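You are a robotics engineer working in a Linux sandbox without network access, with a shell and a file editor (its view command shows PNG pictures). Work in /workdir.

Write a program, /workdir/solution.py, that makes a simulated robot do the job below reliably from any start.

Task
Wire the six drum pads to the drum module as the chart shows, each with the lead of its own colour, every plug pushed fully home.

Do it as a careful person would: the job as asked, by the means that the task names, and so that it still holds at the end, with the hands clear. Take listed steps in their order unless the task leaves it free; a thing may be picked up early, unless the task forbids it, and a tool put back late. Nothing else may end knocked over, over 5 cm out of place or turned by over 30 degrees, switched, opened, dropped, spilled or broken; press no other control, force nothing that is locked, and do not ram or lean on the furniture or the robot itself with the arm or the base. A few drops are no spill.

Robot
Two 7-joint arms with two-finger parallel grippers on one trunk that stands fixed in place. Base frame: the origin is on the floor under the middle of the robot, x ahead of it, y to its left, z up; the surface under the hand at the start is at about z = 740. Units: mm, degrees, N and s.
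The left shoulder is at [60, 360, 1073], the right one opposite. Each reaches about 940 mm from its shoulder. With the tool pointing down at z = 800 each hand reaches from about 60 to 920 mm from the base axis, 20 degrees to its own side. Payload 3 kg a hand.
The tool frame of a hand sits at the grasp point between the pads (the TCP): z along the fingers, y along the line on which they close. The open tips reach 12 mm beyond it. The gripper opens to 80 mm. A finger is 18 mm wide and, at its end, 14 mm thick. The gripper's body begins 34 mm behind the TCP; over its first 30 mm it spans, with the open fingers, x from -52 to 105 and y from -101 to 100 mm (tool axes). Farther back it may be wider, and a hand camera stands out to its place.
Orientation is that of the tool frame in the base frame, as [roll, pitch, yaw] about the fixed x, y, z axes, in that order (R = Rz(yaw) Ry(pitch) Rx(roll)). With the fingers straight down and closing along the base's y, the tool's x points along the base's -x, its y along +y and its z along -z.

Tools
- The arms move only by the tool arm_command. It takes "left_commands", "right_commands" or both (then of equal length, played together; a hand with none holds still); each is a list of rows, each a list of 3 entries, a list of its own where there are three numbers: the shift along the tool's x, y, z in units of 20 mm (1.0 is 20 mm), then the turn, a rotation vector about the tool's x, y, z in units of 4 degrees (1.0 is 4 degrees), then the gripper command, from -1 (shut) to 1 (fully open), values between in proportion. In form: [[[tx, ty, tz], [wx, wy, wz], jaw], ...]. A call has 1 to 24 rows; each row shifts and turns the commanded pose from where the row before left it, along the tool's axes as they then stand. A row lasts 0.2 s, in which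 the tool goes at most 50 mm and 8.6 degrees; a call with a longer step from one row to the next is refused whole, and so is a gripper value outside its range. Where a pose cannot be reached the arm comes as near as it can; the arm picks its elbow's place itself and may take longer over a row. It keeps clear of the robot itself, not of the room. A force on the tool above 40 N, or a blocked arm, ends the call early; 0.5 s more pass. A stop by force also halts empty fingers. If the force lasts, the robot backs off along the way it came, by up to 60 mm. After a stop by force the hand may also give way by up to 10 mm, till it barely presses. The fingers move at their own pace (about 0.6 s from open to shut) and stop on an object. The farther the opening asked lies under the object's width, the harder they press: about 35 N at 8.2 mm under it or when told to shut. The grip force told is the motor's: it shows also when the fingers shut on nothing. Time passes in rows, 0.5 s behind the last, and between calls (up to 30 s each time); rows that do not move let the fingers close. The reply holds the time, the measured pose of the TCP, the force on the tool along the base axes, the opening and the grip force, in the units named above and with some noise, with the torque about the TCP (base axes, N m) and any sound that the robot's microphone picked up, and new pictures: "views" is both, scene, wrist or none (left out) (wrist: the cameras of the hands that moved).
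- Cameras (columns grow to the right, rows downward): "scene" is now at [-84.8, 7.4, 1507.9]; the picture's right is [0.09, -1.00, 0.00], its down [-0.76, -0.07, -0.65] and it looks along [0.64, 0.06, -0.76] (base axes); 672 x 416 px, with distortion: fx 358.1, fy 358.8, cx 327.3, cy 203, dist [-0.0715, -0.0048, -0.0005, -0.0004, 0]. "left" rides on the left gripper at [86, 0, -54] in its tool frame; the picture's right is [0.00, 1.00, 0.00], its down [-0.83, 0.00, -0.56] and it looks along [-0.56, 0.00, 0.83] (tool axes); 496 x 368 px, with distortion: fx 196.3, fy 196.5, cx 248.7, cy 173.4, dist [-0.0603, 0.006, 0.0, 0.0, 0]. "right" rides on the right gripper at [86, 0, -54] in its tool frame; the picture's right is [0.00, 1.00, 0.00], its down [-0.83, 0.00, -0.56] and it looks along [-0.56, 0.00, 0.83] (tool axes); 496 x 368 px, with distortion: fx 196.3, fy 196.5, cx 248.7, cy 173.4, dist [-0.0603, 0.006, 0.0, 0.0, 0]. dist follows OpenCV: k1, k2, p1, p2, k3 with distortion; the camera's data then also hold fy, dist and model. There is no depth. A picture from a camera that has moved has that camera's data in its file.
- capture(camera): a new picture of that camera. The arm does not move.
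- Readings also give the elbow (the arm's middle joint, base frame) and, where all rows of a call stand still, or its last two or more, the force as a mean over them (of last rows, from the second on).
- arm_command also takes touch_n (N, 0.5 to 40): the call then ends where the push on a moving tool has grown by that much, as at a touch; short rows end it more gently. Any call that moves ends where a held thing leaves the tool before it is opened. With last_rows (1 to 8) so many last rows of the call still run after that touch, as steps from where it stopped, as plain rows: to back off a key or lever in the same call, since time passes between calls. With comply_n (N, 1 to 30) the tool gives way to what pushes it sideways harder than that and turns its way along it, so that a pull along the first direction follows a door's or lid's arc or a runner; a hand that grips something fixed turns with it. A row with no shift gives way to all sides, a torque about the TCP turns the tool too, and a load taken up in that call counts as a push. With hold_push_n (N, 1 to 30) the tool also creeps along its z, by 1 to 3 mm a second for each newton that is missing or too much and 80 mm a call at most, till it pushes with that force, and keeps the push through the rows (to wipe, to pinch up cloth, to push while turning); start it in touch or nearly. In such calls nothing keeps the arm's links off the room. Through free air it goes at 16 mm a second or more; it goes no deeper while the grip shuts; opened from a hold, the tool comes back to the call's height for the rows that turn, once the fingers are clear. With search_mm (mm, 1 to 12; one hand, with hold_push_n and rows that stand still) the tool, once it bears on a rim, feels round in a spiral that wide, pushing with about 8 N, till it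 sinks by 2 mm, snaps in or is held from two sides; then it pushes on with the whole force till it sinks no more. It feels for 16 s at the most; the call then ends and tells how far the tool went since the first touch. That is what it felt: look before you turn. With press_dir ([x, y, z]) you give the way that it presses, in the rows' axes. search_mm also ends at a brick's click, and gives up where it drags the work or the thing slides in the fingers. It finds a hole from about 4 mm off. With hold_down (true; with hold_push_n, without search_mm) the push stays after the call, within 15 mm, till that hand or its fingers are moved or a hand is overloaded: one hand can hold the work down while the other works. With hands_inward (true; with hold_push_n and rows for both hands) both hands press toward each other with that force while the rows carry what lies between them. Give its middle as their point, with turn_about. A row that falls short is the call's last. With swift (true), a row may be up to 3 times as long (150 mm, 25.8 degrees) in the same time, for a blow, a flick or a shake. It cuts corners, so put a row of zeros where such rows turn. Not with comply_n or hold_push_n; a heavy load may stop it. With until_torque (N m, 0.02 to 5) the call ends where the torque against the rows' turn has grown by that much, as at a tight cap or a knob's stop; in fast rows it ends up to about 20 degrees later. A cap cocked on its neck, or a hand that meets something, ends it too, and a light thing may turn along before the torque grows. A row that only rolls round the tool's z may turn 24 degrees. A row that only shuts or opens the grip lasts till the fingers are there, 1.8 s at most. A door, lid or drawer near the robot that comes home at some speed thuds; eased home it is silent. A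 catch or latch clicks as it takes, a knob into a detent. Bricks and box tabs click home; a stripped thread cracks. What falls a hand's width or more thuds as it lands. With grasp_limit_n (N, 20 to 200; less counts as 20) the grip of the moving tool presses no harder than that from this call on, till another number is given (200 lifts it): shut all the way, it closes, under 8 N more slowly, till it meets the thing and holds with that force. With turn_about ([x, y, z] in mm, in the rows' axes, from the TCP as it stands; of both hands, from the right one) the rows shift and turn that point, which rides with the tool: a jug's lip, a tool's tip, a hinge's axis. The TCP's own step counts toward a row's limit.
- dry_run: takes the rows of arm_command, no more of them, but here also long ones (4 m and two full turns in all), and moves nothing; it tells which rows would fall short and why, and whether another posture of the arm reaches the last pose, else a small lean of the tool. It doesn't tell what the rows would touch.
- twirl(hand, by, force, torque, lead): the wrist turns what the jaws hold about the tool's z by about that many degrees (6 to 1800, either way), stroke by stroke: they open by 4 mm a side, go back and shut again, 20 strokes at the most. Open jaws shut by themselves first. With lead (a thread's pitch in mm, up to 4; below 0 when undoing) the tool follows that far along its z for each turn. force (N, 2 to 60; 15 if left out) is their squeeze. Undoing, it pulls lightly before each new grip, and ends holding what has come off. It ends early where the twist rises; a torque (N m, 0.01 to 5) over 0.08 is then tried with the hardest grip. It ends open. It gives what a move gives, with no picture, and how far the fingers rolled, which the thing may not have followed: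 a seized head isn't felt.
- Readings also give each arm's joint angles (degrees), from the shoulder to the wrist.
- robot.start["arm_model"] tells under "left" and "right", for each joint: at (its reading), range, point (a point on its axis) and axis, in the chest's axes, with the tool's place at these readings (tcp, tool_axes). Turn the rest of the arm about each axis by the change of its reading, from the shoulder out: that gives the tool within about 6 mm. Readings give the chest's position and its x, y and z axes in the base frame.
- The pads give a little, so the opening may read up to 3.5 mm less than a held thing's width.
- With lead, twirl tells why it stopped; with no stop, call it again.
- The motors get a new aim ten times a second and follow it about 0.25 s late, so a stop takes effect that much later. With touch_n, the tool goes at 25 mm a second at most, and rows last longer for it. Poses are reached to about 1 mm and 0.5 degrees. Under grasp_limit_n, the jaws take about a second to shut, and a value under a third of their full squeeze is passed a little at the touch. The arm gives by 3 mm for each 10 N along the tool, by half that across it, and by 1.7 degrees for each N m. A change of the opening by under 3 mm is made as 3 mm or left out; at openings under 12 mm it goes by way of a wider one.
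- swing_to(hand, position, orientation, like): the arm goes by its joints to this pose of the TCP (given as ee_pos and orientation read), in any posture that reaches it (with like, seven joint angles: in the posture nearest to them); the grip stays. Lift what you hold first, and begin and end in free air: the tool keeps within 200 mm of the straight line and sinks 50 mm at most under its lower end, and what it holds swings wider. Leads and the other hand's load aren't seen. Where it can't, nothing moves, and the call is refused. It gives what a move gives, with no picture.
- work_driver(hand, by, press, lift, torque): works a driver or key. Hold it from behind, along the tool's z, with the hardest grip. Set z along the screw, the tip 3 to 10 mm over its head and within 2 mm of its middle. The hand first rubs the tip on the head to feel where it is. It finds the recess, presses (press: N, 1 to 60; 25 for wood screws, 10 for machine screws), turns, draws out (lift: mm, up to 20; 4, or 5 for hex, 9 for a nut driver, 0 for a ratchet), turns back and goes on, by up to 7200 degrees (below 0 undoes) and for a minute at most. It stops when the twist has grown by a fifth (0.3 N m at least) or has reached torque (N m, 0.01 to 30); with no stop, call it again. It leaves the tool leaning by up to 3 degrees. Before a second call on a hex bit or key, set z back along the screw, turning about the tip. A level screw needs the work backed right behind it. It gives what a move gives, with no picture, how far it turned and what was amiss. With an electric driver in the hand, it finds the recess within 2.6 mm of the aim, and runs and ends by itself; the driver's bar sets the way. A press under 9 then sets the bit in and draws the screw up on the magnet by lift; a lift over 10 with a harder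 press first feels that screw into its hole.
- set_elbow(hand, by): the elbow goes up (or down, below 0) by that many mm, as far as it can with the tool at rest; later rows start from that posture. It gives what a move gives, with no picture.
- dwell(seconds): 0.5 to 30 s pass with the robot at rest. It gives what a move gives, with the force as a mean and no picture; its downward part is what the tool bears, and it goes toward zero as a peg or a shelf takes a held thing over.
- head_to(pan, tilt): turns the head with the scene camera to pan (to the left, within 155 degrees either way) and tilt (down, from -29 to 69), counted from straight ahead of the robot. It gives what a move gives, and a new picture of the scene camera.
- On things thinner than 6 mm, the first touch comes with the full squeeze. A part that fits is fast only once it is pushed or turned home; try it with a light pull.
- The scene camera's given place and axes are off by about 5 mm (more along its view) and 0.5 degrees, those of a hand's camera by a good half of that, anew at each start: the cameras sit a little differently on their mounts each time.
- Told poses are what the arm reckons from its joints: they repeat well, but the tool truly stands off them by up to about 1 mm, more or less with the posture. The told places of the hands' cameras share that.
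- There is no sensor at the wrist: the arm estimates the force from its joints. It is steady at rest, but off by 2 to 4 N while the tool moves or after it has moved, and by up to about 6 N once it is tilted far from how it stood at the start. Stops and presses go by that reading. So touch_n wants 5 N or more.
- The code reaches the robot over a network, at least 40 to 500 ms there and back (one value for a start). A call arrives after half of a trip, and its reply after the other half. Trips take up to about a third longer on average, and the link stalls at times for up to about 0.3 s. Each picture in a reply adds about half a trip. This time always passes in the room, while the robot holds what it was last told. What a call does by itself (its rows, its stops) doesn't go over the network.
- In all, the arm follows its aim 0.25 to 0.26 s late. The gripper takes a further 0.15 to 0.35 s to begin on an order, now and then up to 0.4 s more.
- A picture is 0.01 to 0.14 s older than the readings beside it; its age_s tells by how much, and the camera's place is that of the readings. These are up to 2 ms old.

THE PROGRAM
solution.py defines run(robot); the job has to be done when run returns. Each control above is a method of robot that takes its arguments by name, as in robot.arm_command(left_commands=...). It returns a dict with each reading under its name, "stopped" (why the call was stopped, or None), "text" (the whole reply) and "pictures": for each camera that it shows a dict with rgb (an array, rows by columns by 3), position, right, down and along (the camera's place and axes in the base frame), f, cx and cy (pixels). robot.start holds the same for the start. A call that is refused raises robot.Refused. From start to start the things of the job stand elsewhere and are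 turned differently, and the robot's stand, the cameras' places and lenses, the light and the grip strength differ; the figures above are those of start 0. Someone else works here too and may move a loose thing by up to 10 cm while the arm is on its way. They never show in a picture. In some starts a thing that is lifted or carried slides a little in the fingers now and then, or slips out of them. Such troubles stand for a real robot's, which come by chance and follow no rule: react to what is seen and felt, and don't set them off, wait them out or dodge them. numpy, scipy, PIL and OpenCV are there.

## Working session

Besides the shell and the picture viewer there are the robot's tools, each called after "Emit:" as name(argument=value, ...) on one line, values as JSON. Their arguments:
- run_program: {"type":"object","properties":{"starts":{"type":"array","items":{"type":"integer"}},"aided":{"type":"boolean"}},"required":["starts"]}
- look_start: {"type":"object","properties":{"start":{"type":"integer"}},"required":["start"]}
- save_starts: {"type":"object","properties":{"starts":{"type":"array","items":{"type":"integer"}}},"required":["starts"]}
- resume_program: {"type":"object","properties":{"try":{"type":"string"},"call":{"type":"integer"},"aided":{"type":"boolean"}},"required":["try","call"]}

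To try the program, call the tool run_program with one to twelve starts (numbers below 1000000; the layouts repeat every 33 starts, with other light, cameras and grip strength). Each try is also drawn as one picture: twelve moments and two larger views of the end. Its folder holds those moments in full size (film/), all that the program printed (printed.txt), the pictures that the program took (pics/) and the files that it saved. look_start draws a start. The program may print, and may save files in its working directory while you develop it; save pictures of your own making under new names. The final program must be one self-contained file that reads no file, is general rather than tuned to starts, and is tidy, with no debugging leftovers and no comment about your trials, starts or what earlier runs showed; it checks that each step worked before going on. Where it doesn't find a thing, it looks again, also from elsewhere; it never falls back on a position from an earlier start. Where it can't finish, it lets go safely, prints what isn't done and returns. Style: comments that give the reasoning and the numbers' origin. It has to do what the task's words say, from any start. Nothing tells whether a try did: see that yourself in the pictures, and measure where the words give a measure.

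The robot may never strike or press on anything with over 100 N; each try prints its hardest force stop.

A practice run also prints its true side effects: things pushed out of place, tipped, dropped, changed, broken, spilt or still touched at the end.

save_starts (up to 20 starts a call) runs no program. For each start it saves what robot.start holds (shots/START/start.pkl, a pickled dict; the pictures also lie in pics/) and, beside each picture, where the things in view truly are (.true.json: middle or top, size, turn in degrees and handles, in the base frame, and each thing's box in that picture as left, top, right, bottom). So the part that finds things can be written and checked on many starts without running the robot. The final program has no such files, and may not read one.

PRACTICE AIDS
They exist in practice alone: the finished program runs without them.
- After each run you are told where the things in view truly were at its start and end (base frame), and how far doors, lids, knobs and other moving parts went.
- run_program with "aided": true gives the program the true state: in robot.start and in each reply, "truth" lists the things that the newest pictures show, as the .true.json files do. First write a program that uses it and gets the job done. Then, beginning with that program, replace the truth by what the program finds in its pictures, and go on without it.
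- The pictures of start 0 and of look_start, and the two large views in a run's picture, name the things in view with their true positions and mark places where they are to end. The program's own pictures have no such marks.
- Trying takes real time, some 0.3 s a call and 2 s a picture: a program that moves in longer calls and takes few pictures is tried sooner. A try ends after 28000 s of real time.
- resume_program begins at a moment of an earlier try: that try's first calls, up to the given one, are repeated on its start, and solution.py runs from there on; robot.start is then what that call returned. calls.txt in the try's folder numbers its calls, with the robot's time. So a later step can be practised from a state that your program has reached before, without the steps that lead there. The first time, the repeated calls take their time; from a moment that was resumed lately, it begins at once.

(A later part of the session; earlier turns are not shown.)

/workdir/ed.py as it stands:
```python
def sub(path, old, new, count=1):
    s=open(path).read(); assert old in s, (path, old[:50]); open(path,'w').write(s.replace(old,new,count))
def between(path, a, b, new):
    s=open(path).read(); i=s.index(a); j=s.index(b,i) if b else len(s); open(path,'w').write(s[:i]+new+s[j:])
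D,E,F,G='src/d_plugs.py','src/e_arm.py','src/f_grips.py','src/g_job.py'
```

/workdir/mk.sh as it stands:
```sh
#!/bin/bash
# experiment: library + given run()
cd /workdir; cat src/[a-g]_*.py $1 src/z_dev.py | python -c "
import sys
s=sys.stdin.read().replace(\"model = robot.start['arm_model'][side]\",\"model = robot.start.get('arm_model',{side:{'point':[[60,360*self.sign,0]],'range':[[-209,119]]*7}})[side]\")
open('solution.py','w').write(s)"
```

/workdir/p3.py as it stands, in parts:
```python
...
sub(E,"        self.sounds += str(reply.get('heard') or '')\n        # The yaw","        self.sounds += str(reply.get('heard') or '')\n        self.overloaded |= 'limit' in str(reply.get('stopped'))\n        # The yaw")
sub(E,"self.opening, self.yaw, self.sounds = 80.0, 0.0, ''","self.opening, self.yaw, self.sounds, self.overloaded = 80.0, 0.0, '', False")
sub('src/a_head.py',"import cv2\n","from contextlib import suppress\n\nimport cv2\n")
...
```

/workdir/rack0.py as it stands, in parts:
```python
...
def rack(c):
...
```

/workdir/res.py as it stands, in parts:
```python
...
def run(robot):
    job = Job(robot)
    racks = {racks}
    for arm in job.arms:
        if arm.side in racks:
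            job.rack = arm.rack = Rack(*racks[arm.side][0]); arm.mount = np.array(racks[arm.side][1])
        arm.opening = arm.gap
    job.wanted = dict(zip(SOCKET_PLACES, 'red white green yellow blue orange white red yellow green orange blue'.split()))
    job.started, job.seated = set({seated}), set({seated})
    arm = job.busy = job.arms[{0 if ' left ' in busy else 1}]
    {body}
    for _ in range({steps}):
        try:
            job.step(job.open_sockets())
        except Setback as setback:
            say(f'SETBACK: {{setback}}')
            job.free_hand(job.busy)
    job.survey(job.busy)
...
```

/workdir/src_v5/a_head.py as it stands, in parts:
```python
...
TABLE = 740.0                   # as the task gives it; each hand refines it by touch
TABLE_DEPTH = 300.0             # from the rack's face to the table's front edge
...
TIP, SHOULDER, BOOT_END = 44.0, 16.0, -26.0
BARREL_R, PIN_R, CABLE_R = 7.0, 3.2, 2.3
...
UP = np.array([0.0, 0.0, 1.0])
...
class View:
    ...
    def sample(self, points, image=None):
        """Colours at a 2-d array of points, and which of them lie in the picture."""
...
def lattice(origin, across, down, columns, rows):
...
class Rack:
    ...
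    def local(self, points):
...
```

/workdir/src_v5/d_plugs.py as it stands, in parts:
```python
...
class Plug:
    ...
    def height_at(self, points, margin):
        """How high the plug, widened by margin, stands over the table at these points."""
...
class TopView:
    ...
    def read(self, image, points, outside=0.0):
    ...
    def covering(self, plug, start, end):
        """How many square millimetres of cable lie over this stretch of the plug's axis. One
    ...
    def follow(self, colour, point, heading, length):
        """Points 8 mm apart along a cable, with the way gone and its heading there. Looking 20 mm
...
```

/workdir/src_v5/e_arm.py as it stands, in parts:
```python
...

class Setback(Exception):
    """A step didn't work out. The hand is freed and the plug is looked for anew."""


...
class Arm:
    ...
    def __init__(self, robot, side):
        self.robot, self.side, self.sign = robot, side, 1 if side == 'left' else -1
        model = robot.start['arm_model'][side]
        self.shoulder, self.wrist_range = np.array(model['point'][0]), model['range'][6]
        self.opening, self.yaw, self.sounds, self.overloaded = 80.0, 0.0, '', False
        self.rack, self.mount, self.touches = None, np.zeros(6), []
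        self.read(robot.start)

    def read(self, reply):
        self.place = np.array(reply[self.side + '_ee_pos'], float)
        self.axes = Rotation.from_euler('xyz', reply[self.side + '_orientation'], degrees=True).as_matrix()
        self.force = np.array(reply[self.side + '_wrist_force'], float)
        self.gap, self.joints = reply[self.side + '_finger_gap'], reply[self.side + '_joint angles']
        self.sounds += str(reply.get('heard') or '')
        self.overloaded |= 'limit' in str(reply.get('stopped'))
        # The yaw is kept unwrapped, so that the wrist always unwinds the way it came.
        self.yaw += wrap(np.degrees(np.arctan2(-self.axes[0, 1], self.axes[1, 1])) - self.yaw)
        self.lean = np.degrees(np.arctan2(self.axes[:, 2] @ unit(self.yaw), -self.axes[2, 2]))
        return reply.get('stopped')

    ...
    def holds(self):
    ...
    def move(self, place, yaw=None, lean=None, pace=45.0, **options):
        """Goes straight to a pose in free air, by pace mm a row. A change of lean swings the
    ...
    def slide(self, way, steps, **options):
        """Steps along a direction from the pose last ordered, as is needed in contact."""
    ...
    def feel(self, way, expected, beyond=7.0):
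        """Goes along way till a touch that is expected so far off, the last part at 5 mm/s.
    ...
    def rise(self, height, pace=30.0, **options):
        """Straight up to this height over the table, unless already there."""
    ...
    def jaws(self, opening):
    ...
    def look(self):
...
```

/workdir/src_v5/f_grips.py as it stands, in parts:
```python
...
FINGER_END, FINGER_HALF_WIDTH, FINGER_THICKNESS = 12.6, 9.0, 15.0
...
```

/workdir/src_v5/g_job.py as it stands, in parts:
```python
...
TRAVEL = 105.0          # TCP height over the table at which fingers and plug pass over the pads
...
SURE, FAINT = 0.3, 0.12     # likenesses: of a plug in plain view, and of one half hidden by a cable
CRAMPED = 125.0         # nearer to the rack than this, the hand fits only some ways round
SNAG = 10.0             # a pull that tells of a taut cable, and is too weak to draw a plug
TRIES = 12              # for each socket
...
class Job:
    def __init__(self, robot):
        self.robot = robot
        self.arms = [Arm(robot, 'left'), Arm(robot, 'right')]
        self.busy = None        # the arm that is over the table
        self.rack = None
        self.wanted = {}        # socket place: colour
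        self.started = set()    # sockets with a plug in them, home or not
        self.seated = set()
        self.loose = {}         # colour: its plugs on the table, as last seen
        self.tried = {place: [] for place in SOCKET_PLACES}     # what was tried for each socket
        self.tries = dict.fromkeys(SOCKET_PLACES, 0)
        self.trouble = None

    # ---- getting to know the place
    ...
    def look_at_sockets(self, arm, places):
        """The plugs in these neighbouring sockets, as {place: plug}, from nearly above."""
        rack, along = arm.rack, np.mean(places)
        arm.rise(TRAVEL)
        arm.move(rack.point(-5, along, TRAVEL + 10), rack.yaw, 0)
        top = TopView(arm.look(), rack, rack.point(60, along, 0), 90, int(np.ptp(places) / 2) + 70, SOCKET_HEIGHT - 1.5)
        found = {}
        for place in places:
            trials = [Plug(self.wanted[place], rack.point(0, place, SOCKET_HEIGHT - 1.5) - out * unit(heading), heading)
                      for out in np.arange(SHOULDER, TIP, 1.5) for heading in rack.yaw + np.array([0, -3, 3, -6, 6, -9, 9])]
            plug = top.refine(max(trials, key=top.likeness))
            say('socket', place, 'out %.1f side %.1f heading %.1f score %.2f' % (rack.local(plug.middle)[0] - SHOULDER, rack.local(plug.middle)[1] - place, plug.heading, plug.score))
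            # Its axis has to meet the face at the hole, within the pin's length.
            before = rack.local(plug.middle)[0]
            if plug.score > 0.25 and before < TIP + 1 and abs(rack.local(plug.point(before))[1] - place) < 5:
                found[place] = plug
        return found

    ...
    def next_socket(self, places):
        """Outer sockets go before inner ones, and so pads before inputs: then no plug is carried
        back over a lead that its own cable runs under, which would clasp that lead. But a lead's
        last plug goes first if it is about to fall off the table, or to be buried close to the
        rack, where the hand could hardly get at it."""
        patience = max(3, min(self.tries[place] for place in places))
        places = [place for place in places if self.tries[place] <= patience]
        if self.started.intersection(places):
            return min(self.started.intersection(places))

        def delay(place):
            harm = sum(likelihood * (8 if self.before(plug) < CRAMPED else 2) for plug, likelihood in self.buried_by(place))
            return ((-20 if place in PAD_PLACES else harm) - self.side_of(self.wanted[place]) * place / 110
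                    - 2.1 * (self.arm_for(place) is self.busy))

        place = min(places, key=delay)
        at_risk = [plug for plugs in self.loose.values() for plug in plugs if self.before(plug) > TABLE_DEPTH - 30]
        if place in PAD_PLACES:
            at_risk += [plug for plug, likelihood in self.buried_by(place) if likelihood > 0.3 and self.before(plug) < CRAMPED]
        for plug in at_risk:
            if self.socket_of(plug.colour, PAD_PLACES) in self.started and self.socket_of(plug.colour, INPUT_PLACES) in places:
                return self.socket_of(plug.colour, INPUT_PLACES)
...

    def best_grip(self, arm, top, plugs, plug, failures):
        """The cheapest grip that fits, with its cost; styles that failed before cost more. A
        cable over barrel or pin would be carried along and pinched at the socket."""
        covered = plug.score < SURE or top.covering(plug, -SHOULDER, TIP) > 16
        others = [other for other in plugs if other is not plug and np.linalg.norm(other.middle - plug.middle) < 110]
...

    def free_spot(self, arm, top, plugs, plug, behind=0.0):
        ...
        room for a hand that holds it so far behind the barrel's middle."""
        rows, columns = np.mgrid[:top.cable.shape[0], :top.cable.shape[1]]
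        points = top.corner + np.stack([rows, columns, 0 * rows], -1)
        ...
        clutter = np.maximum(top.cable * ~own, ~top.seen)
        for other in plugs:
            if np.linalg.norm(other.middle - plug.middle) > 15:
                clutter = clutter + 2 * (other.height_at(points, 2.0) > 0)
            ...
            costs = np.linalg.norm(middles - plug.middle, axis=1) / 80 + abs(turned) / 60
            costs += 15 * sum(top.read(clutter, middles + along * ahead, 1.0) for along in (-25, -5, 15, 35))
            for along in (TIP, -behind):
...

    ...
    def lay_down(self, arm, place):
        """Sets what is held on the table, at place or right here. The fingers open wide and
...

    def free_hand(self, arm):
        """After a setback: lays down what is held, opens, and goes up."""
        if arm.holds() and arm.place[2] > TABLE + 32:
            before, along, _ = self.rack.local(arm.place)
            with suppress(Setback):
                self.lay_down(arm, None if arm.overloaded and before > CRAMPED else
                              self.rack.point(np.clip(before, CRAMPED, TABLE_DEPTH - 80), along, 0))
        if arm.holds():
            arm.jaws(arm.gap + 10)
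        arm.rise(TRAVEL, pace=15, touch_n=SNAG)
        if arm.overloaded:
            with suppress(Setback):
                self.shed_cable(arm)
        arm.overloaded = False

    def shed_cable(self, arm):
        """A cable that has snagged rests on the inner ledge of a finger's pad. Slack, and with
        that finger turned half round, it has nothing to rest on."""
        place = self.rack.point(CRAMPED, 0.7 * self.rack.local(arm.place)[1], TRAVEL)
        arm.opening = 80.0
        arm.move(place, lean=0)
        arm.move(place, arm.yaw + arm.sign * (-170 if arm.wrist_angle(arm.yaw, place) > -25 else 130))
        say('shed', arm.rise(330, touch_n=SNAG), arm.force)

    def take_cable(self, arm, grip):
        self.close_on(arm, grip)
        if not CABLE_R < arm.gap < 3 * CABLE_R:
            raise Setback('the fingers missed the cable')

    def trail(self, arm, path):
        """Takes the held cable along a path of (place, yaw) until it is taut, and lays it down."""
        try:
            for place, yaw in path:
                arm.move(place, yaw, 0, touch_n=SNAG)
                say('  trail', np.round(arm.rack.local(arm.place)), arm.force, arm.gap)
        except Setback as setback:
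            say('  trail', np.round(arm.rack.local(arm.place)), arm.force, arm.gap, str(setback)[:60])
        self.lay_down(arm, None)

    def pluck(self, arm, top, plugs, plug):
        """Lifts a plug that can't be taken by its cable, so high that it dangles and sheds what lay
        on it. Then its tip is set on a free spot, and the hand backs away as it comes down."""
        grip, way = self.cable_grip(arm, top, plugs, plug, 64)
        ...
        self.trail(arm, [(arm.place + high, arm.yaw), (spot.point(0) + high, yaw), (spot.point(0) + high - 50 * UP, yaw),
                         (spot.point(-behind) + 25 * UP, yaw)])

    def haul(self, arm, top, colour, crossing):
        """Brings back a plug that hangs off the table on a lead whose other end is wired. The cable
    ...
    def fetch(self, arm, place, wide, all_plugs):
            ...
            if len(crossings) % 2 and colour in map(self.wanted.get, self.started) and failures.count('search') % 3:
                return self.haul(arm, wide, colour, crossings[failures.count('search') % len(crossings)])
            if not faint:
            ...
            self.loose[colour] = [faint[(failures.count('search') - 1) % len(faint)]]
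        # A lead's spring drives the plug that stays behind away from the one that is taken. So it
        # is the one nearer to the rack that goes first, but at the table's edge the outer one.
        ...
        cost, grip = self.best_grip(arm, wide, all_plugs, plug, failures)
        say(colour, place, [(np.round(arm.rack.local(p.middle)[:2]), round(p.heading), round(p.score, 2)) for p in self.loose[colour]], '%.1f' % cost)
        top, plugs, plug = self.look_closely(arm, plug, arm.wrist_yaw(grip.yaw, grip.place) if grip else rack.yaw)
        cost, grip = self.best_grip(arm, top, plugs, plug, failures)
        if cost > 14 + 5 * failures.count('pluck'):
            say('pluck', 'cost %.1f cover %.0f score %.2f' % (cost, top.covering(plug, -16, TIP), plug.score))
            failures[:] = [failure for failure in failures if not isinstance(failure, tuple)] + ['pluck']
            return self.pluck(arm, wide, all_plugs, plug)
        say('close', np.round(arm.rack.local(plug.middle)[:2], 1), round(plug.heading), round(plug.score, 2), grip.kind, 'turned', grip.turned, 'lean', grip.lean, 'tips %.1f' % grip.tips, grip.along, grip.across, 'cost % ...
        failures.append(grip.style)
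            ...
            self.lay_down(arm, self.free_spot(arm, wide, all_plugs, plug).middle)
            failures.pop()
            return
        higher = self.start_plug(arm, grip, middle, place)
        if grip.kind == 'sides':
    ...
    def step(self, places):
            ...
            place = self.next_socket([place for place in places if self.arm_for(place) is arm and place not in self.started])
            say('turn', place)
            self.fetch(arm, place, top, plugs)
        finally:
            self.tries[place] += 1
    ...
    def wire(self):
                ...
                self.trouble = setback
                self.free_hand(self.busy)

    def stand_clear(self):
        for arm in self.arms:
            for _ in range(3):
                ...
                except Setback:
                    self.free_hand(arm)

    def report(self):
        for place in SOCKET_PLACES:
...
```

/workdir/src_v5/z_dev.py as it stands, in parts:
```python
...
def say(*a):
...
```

```bash
cd /workdir && cat > p4.py <<'EOF'
from ed import *
sub(E,"class Setback(",'''# A finger as its camera sees it, in the tool's axes with y counted from the pad's face: the black
# pad's front and top, and the white slope above it. Each keeps 2 mm within the part's outline.
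PAD_FRONT = np.array([(9, y, z) for y in range(2, 7) for z in range(-5, 7)])
PAD_TOP = np.array([(x, y, -5.5) for y in range(2, 7) for x in range(-4, 9)])
SLOPE = np.array([(x, 11 + 0.75 * up, -7 - up) for up in range(14) for x in range(9)])


class Setback(''')
s=open(E).read()+'''
    def snagged_finger(self):
        """The side, along the tool's y, of a finger that shows a lead's colour; else 0."""
        view = self.look()
        for side in (1, -1):
            front, top, slope = (view.sample([self.place + (part + (0, self.gap / 2, 0)) * (1, side, 1) @ self.axes.T])[0][0]
                                 for part in (PAD_FRONT, PAD_TOP, SLOPE))
            white = np.maximum(np.percentile(slope, 80, axis=0), 1)
            signs = (np.ptp(np.vstack([front, top]) / white, axis=1) > 0.15, np.ptp(slope / white, axis=1) > 0.2,
                     (front / white).min(axis=1) > 0.65)
            if max(sign.mean() for sign in signs) > 0.06:
                return side
        return 0
'''
open(E,'w').write(s)
sub(E,"        self.overloaded |= 'limit' in str(reply.get('stopped'))\n","")
sub(E,"self.opening, self.yaw, self.sounds, self.overloaded = 80.0, 0.0, '', False","self.opening, self.yaw, self.sounds = 80.0, 0.0, ''")
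between(G,"    def free_hand(","    def take_cable(",'''    def free_hand(self, arm):
        """After a setback: lays down what is held, opens, and goes up."""
        if arm.holds() and arm.place[2] > TABLE + 32:
            before, along, _ = self.rack.local(arm.place)
            with suppress(Setback):
                self.lay_down(arm, self.rack.point(np.clip(before, CRAMPED, TABLE_DEPTH - 80), along, 0))
        if arm.holds() or arm.gap < 20:
            arm.jaws(max(arm.gap + 10, 23))
        arm.rise(TRAVEL, pace=15, touch_n=SNAG)

    def shed_cable(self, arm):
        """A springy cable can come to rest on top of a finger's pad. Let down until the table
        bears it, it stays there while that finger steps aside."""
        for step in (35, 60, 90, 120):
            side = arm.snagged_finger()
            if not side:
                return
            say('shed', side, step)
            before, along, _ = self.rack.local(arm.place)
            arm.opening = 80.0
            with suppress(Setback):
                arm.move(self.rack.point(np.clip(before, CRAMPED, TABLE_DEPTH - 80), np.clip(along, -380, 380), TRAVEL),
                         self.rack.yaw, 0, touch_n=2 * SNAG)
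                arm.feel(-UP, TRAVEL - FINGER_END - 2 * BARREL_R - 2, 0.0)
                arm.slide(side * arm.axes[:, 1], [step / 8] * 8, touch_n=SNAG)
            arm.rise(TRAVEL, touch_n=SNAG)

''')
between(G,"    def trail(","    def pluck(",'''    def trail(self, arm, path):
        """Takes the held cable along a path of (place, yaw), or until it is taut, and lets it go.
        Pressed to the table, it would spring up on to a pad; from DROP it falls clear."""
        with suppress(Setback):
            for place, yaw in path:
                arm.move(place, yaw, 0, touch_n=SNAG)
        say('  trail', np.round(arm.rack.local(arm.place)), arm.force, arm.gap)
        over = max(arm.place[2] - TABLE - (DROP if arm.rack.local(arm.place)[0] > CRAMPED - 10 else TRAVEL + 20), 0)
        arm.slide(-UP, [over / 8] * 8, touch_n=SNAG)
        arm.jaws(80.0)
        arm.rise(TRAVEL, pace=15)

''')
sub(G,"(spot.point(-behind) + 25 * UP, yaw)])","(spot.point(-behind) + (DROP - BARREL_R) * UP, yaw)])")
sub(G,"CRAMPED = 125.0 ","DROP = 42.0             # TCP height at which a cable is let go\nCRAMPED = 125.0 ")
between(G,"        rows, columns = np.mgrid[:top.cable","        for other in plugs:\n            if np.linalg.norm(other.middle - plug.middle) > 15",'''        points = lattice(top.corner, (0, 1, 0), (1, 0, 0), *top.cable.shape[::-1])
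        # The plug and the near part of its cable come along.
        staying = plug.height_at(points, 4.0) == 0
        for _, point, _ in top.follow(plug.colour, plug.point(BOOT_END), plug.heading + 180, int(behind) + 60):
            staying &= np.linalg.norm(points - point, axis=-1) > 8
        clutter = np.maximum(top.cable * staying, ~top.seen)
''')
sub(G,"costs += 15 * sum(","costs += 25 * sum(")
sub(G,"top.covering(plug, -SHOULDER, TIP) > 16","top.covering(plug, -SHOULDER, TIP - 5) > 16")
# sticky socket, choice of plug
sub(G,"        self.trouble = None\n","        self.readied = None     # the socket whose plug has just been laid more handily\n        self.trouble = None\n")
sub(G,"        if self.started.intersection(places):\n            return min(self.started.intersection(places))\n",
"        for place in places:\n            if place in self.started or place == self.readied:\n                return place\n")
between(G,"        # A lead's spring drives","        say(colour, place, [",'''        # A lead's spring drives the plug that stays behind away from the one that is taken. So it is
        # the one nearer to the rack that goes first, but towards the table's edge the outer one.
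        pair = sorted(self.loose[colour], key=self.before)
        outer = self.before(pair[-1])
        pair = pair[-1:] if outer > TABLE_DEPTH - 55 else pair[::-1] if outer > TABLE_DEPTH - 85 else pair
        choices = [(plug, *self.best_grip(arm, wide, all_plugs, plug, failures)) for plug in pair]
        plug, cost, grip = min(choices, key=lambda choice: choice[1] > AWKWARD)
''')
sub(G,"if cost > 14 + 5 * failures.count('pluck'):","if cost > AWKWARD + 5 * failures.count('pluck'):")
sub(G,"SNAG = 10.0 ","AWKWARD = 14.0          # a grip's cost from which it is better to shift the plug first\nSNAG = 10.0 ")
sub(G,"            return self.pluck(arm, wide, all_plugs, plug)\n","            self.readied = place\n            return self.pluck(arm, wide, all_plugs, plug)\n")
sub(G,"            failures.pop()\n","            failures.pop()\n            self.readied = place\n")
sub(G,"                return self.haul(","                self.readied = place\n                return self.haul(")
sub(G,"            say('turn', place)\n","            say('turn', place)\n            self.readied = None\n")
sub(G,"                self.free_hand(self.busy)\n\n    def stand_clear","                self.free_hand(self.busy)\n            self.shed_cable(self.busy)\n\n    def stand_clear")
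sub(G,"                    self.free_hand(arm)\n","                    self.free_hand(arm)\n                    self.shed_cable(arm)\n")
EOF
python p4.py && sed -i 's/            job.free_hand(job.busy)/            job.free_hand(job.busy)\n        job.shed_cable(job.busy)/' res.py && python res.py 022_start33 147 4 "job.shed_cable(arm)"
```

```text
(no output)
```

Emit:
resume_program(try="runs/022_start33", call=147)

```text
start 33: the program ran to its end; ended at 434 s after 99 calls; force stops 1, the hardest at 40 N; side effects: none; picture: runs/023_start33/film.png
truly, at the start (base frame, mm): red lead middle [564.0, 294.0, 743.0]; red plug middle [537.0, 114.0, 747.0], turned 158.0 degrees; red plug middle [579.0, 113.0, 747.0], turned 171.0 degrees; white lead middle [395.0, 316.0, 743.0]; white plug middle [374.0, 136.0, 747.0], turned 7.0 degrees; white plug middle [416.0, 136.0, 747.0], turned 175.0 degrees; green lead middle [501.0, 415.0, 743.0]; green plug middle [452.0, 250.0, 747.0], turned -24.0 degrees; green plug middle [489.0, 231.0, 747.0], turned 151.0 degrees; yellow lead middle [406.0, -218.0, 744.0]; yellow plug middle [358.0, -43.0, 747.0], turned 174.0 degrees; yellow plug middle [404.0, -36.0, 747.0], turned 14.0 degrees; blue lead middle [525.0, -239.0, 743.0]; blue plug middle [545.0, -58.0, 747.0], turned -6.0 degrees; blue plug middle [586.0, -68.0, 747.0], turned 164.0 degrees; orange lead middle [449.0, -203.0, 743.0]
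truly, at the end (base frame, mm): red lead middle [506.0, 292.0, 785.0]; red plug middle [613.0, 139.0, 776.0], turned -90.0 degrees; red plug middle [613.0, 475.0, 776.0], turned 91.0 degrees; white lead middle [414.0, 350.0, 749.0]; white plug middle [613.0, 365.0, 776.0], turned -93.0 degrees; white plug middle [407.0, 147.0, 747.0], turned -178.0 degrees; green lead middle [539.0, 234.0, 771.0]; green plug middle [415.0, 209.0, 747.0], turned -180.0 degrees; green plug middle [613.0, 255.0, 776.0], turned 90.0 degrees; yellow lead middle [400.0, -219.0, 744.0]; yellow plug middle [358.0, -43.0, 747.0], turned 176.0 degrees; yellow plug middle [403.0, -37.0, 747.0], turned 5.0 degrees; blue lead middle [504.0, -260.0, 746.0]; blue plug middle [541.0, -74.0, 747.0], turned -5.0 degrees; blue plug middle [590.0, -192.0, 772.0], turned 66.0 degrees; orange lead middle [409.0, -257.0, 749.0]
```

```bash
cd /workdir && grep -vE " (swung|fed|regrip|socket|  push|ready) " runs/023_start33/log.txt | cut -c1-120; python shp.py '023_*' 0.6 -20:
```

```text
    0 c1 shed 1 35
  292 c8 turn 170.0
  292 c8 green 170.0 [(array([183.,  15.]), 116, 0.73), (array([205., 135.]), -93, 0.73)] 3.3
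  296 c10 close [183.3  17.5] 115 0.89 ends turned -90.0 lean 0.0 tips 10.7 0.0 0.0 cost 3.5
  303 c13 touch True early -1.3 [-2.3 -0.3  0.4]
  305 c15 gap 31.0
  341 c39 SEATED green 170.0
  359 c52 right rack [620.4  84.6 740.4] -0.028032656108585123 [ 0.  -0.6  3.5  0.1  0.1 -0.3] 0.08873474255094038
  362 c55 turn -390.0
  362 c55 orange -390.0 [(array([ 164., -122.]), 80, 0.73), (array([ 121., -119.]), 75, 0.68)] 0.3
  367 c57 close [ 121.4 -117. ] 76 0.83 sides turned 0.0 lean 0.0 tips 0.6 -4.0 0.0 cost 0.3
  374 c60 touch True early -1.4 [ 1.  -1.  -0.4]
  376 c62 gap 13.0
  398 c76 SEATED orange -390.0
  401 c79 turn -280.0
  401 c79 blue -280.0 [(array([  77., -153.]), 77, 0.76), (array([  36., -163.]), 75, 0.63)] 5.7
  405 c81 close [  35.9 -162. ] 77 0.87 ends turned -90.0 lean 16.0 tips 8.1 0.0 0.0 cost 5.2
  412 c84 touch True early -0.8 [2.4 0.7 1.5]
  414 c86 gap 31.0
20
```

View /workdir/v/a.png

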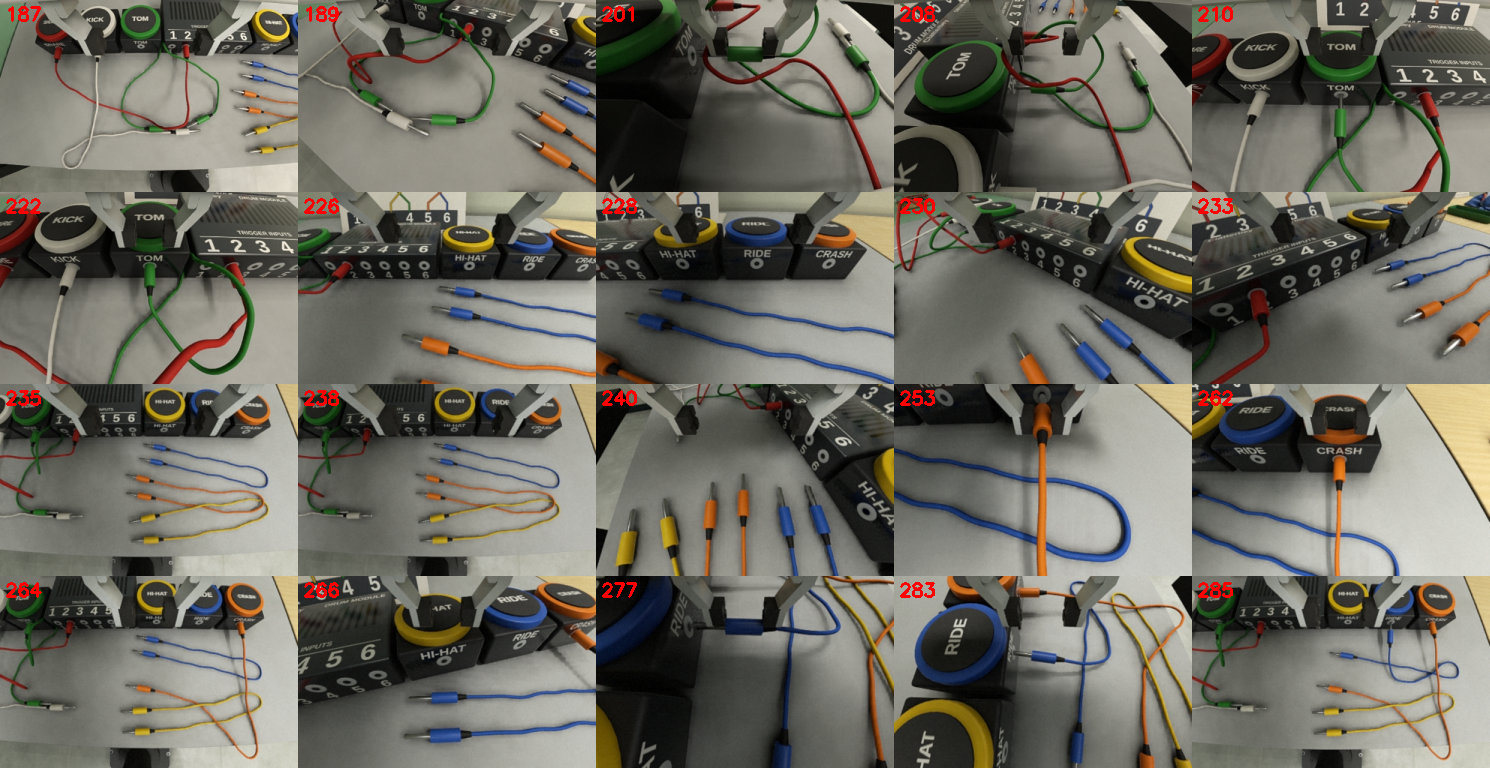

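```bash
cd /workdir && ./build.sh && wc -l src/*.py solution.py && cat build.sh && ls runs | tail -5
```

```text
1365 solution.py
   112 src/a_head.py
   106 src/b_scene.py
    63 src/c_rings.py
   173 src/d_plugs.py
   171 src/e_arm.py
    88 src/f_grips.py
   627 src/g_job.py
    25 src/z_dev.py
  1365 solution.py
  2730 total
#!/bin/bash
cd /workdir; if [ "$1" = final ]; then cat src/[a-g]_*.py > solution.py; else cat src/[a-g]_*.py src/z_dev.py > solution.py; fi
python -c "import ast;ast.parse(open('solution.py').read())" && wc -l solution.py
022_start68
022_start72
022_start80
022_start86
023_start33
```

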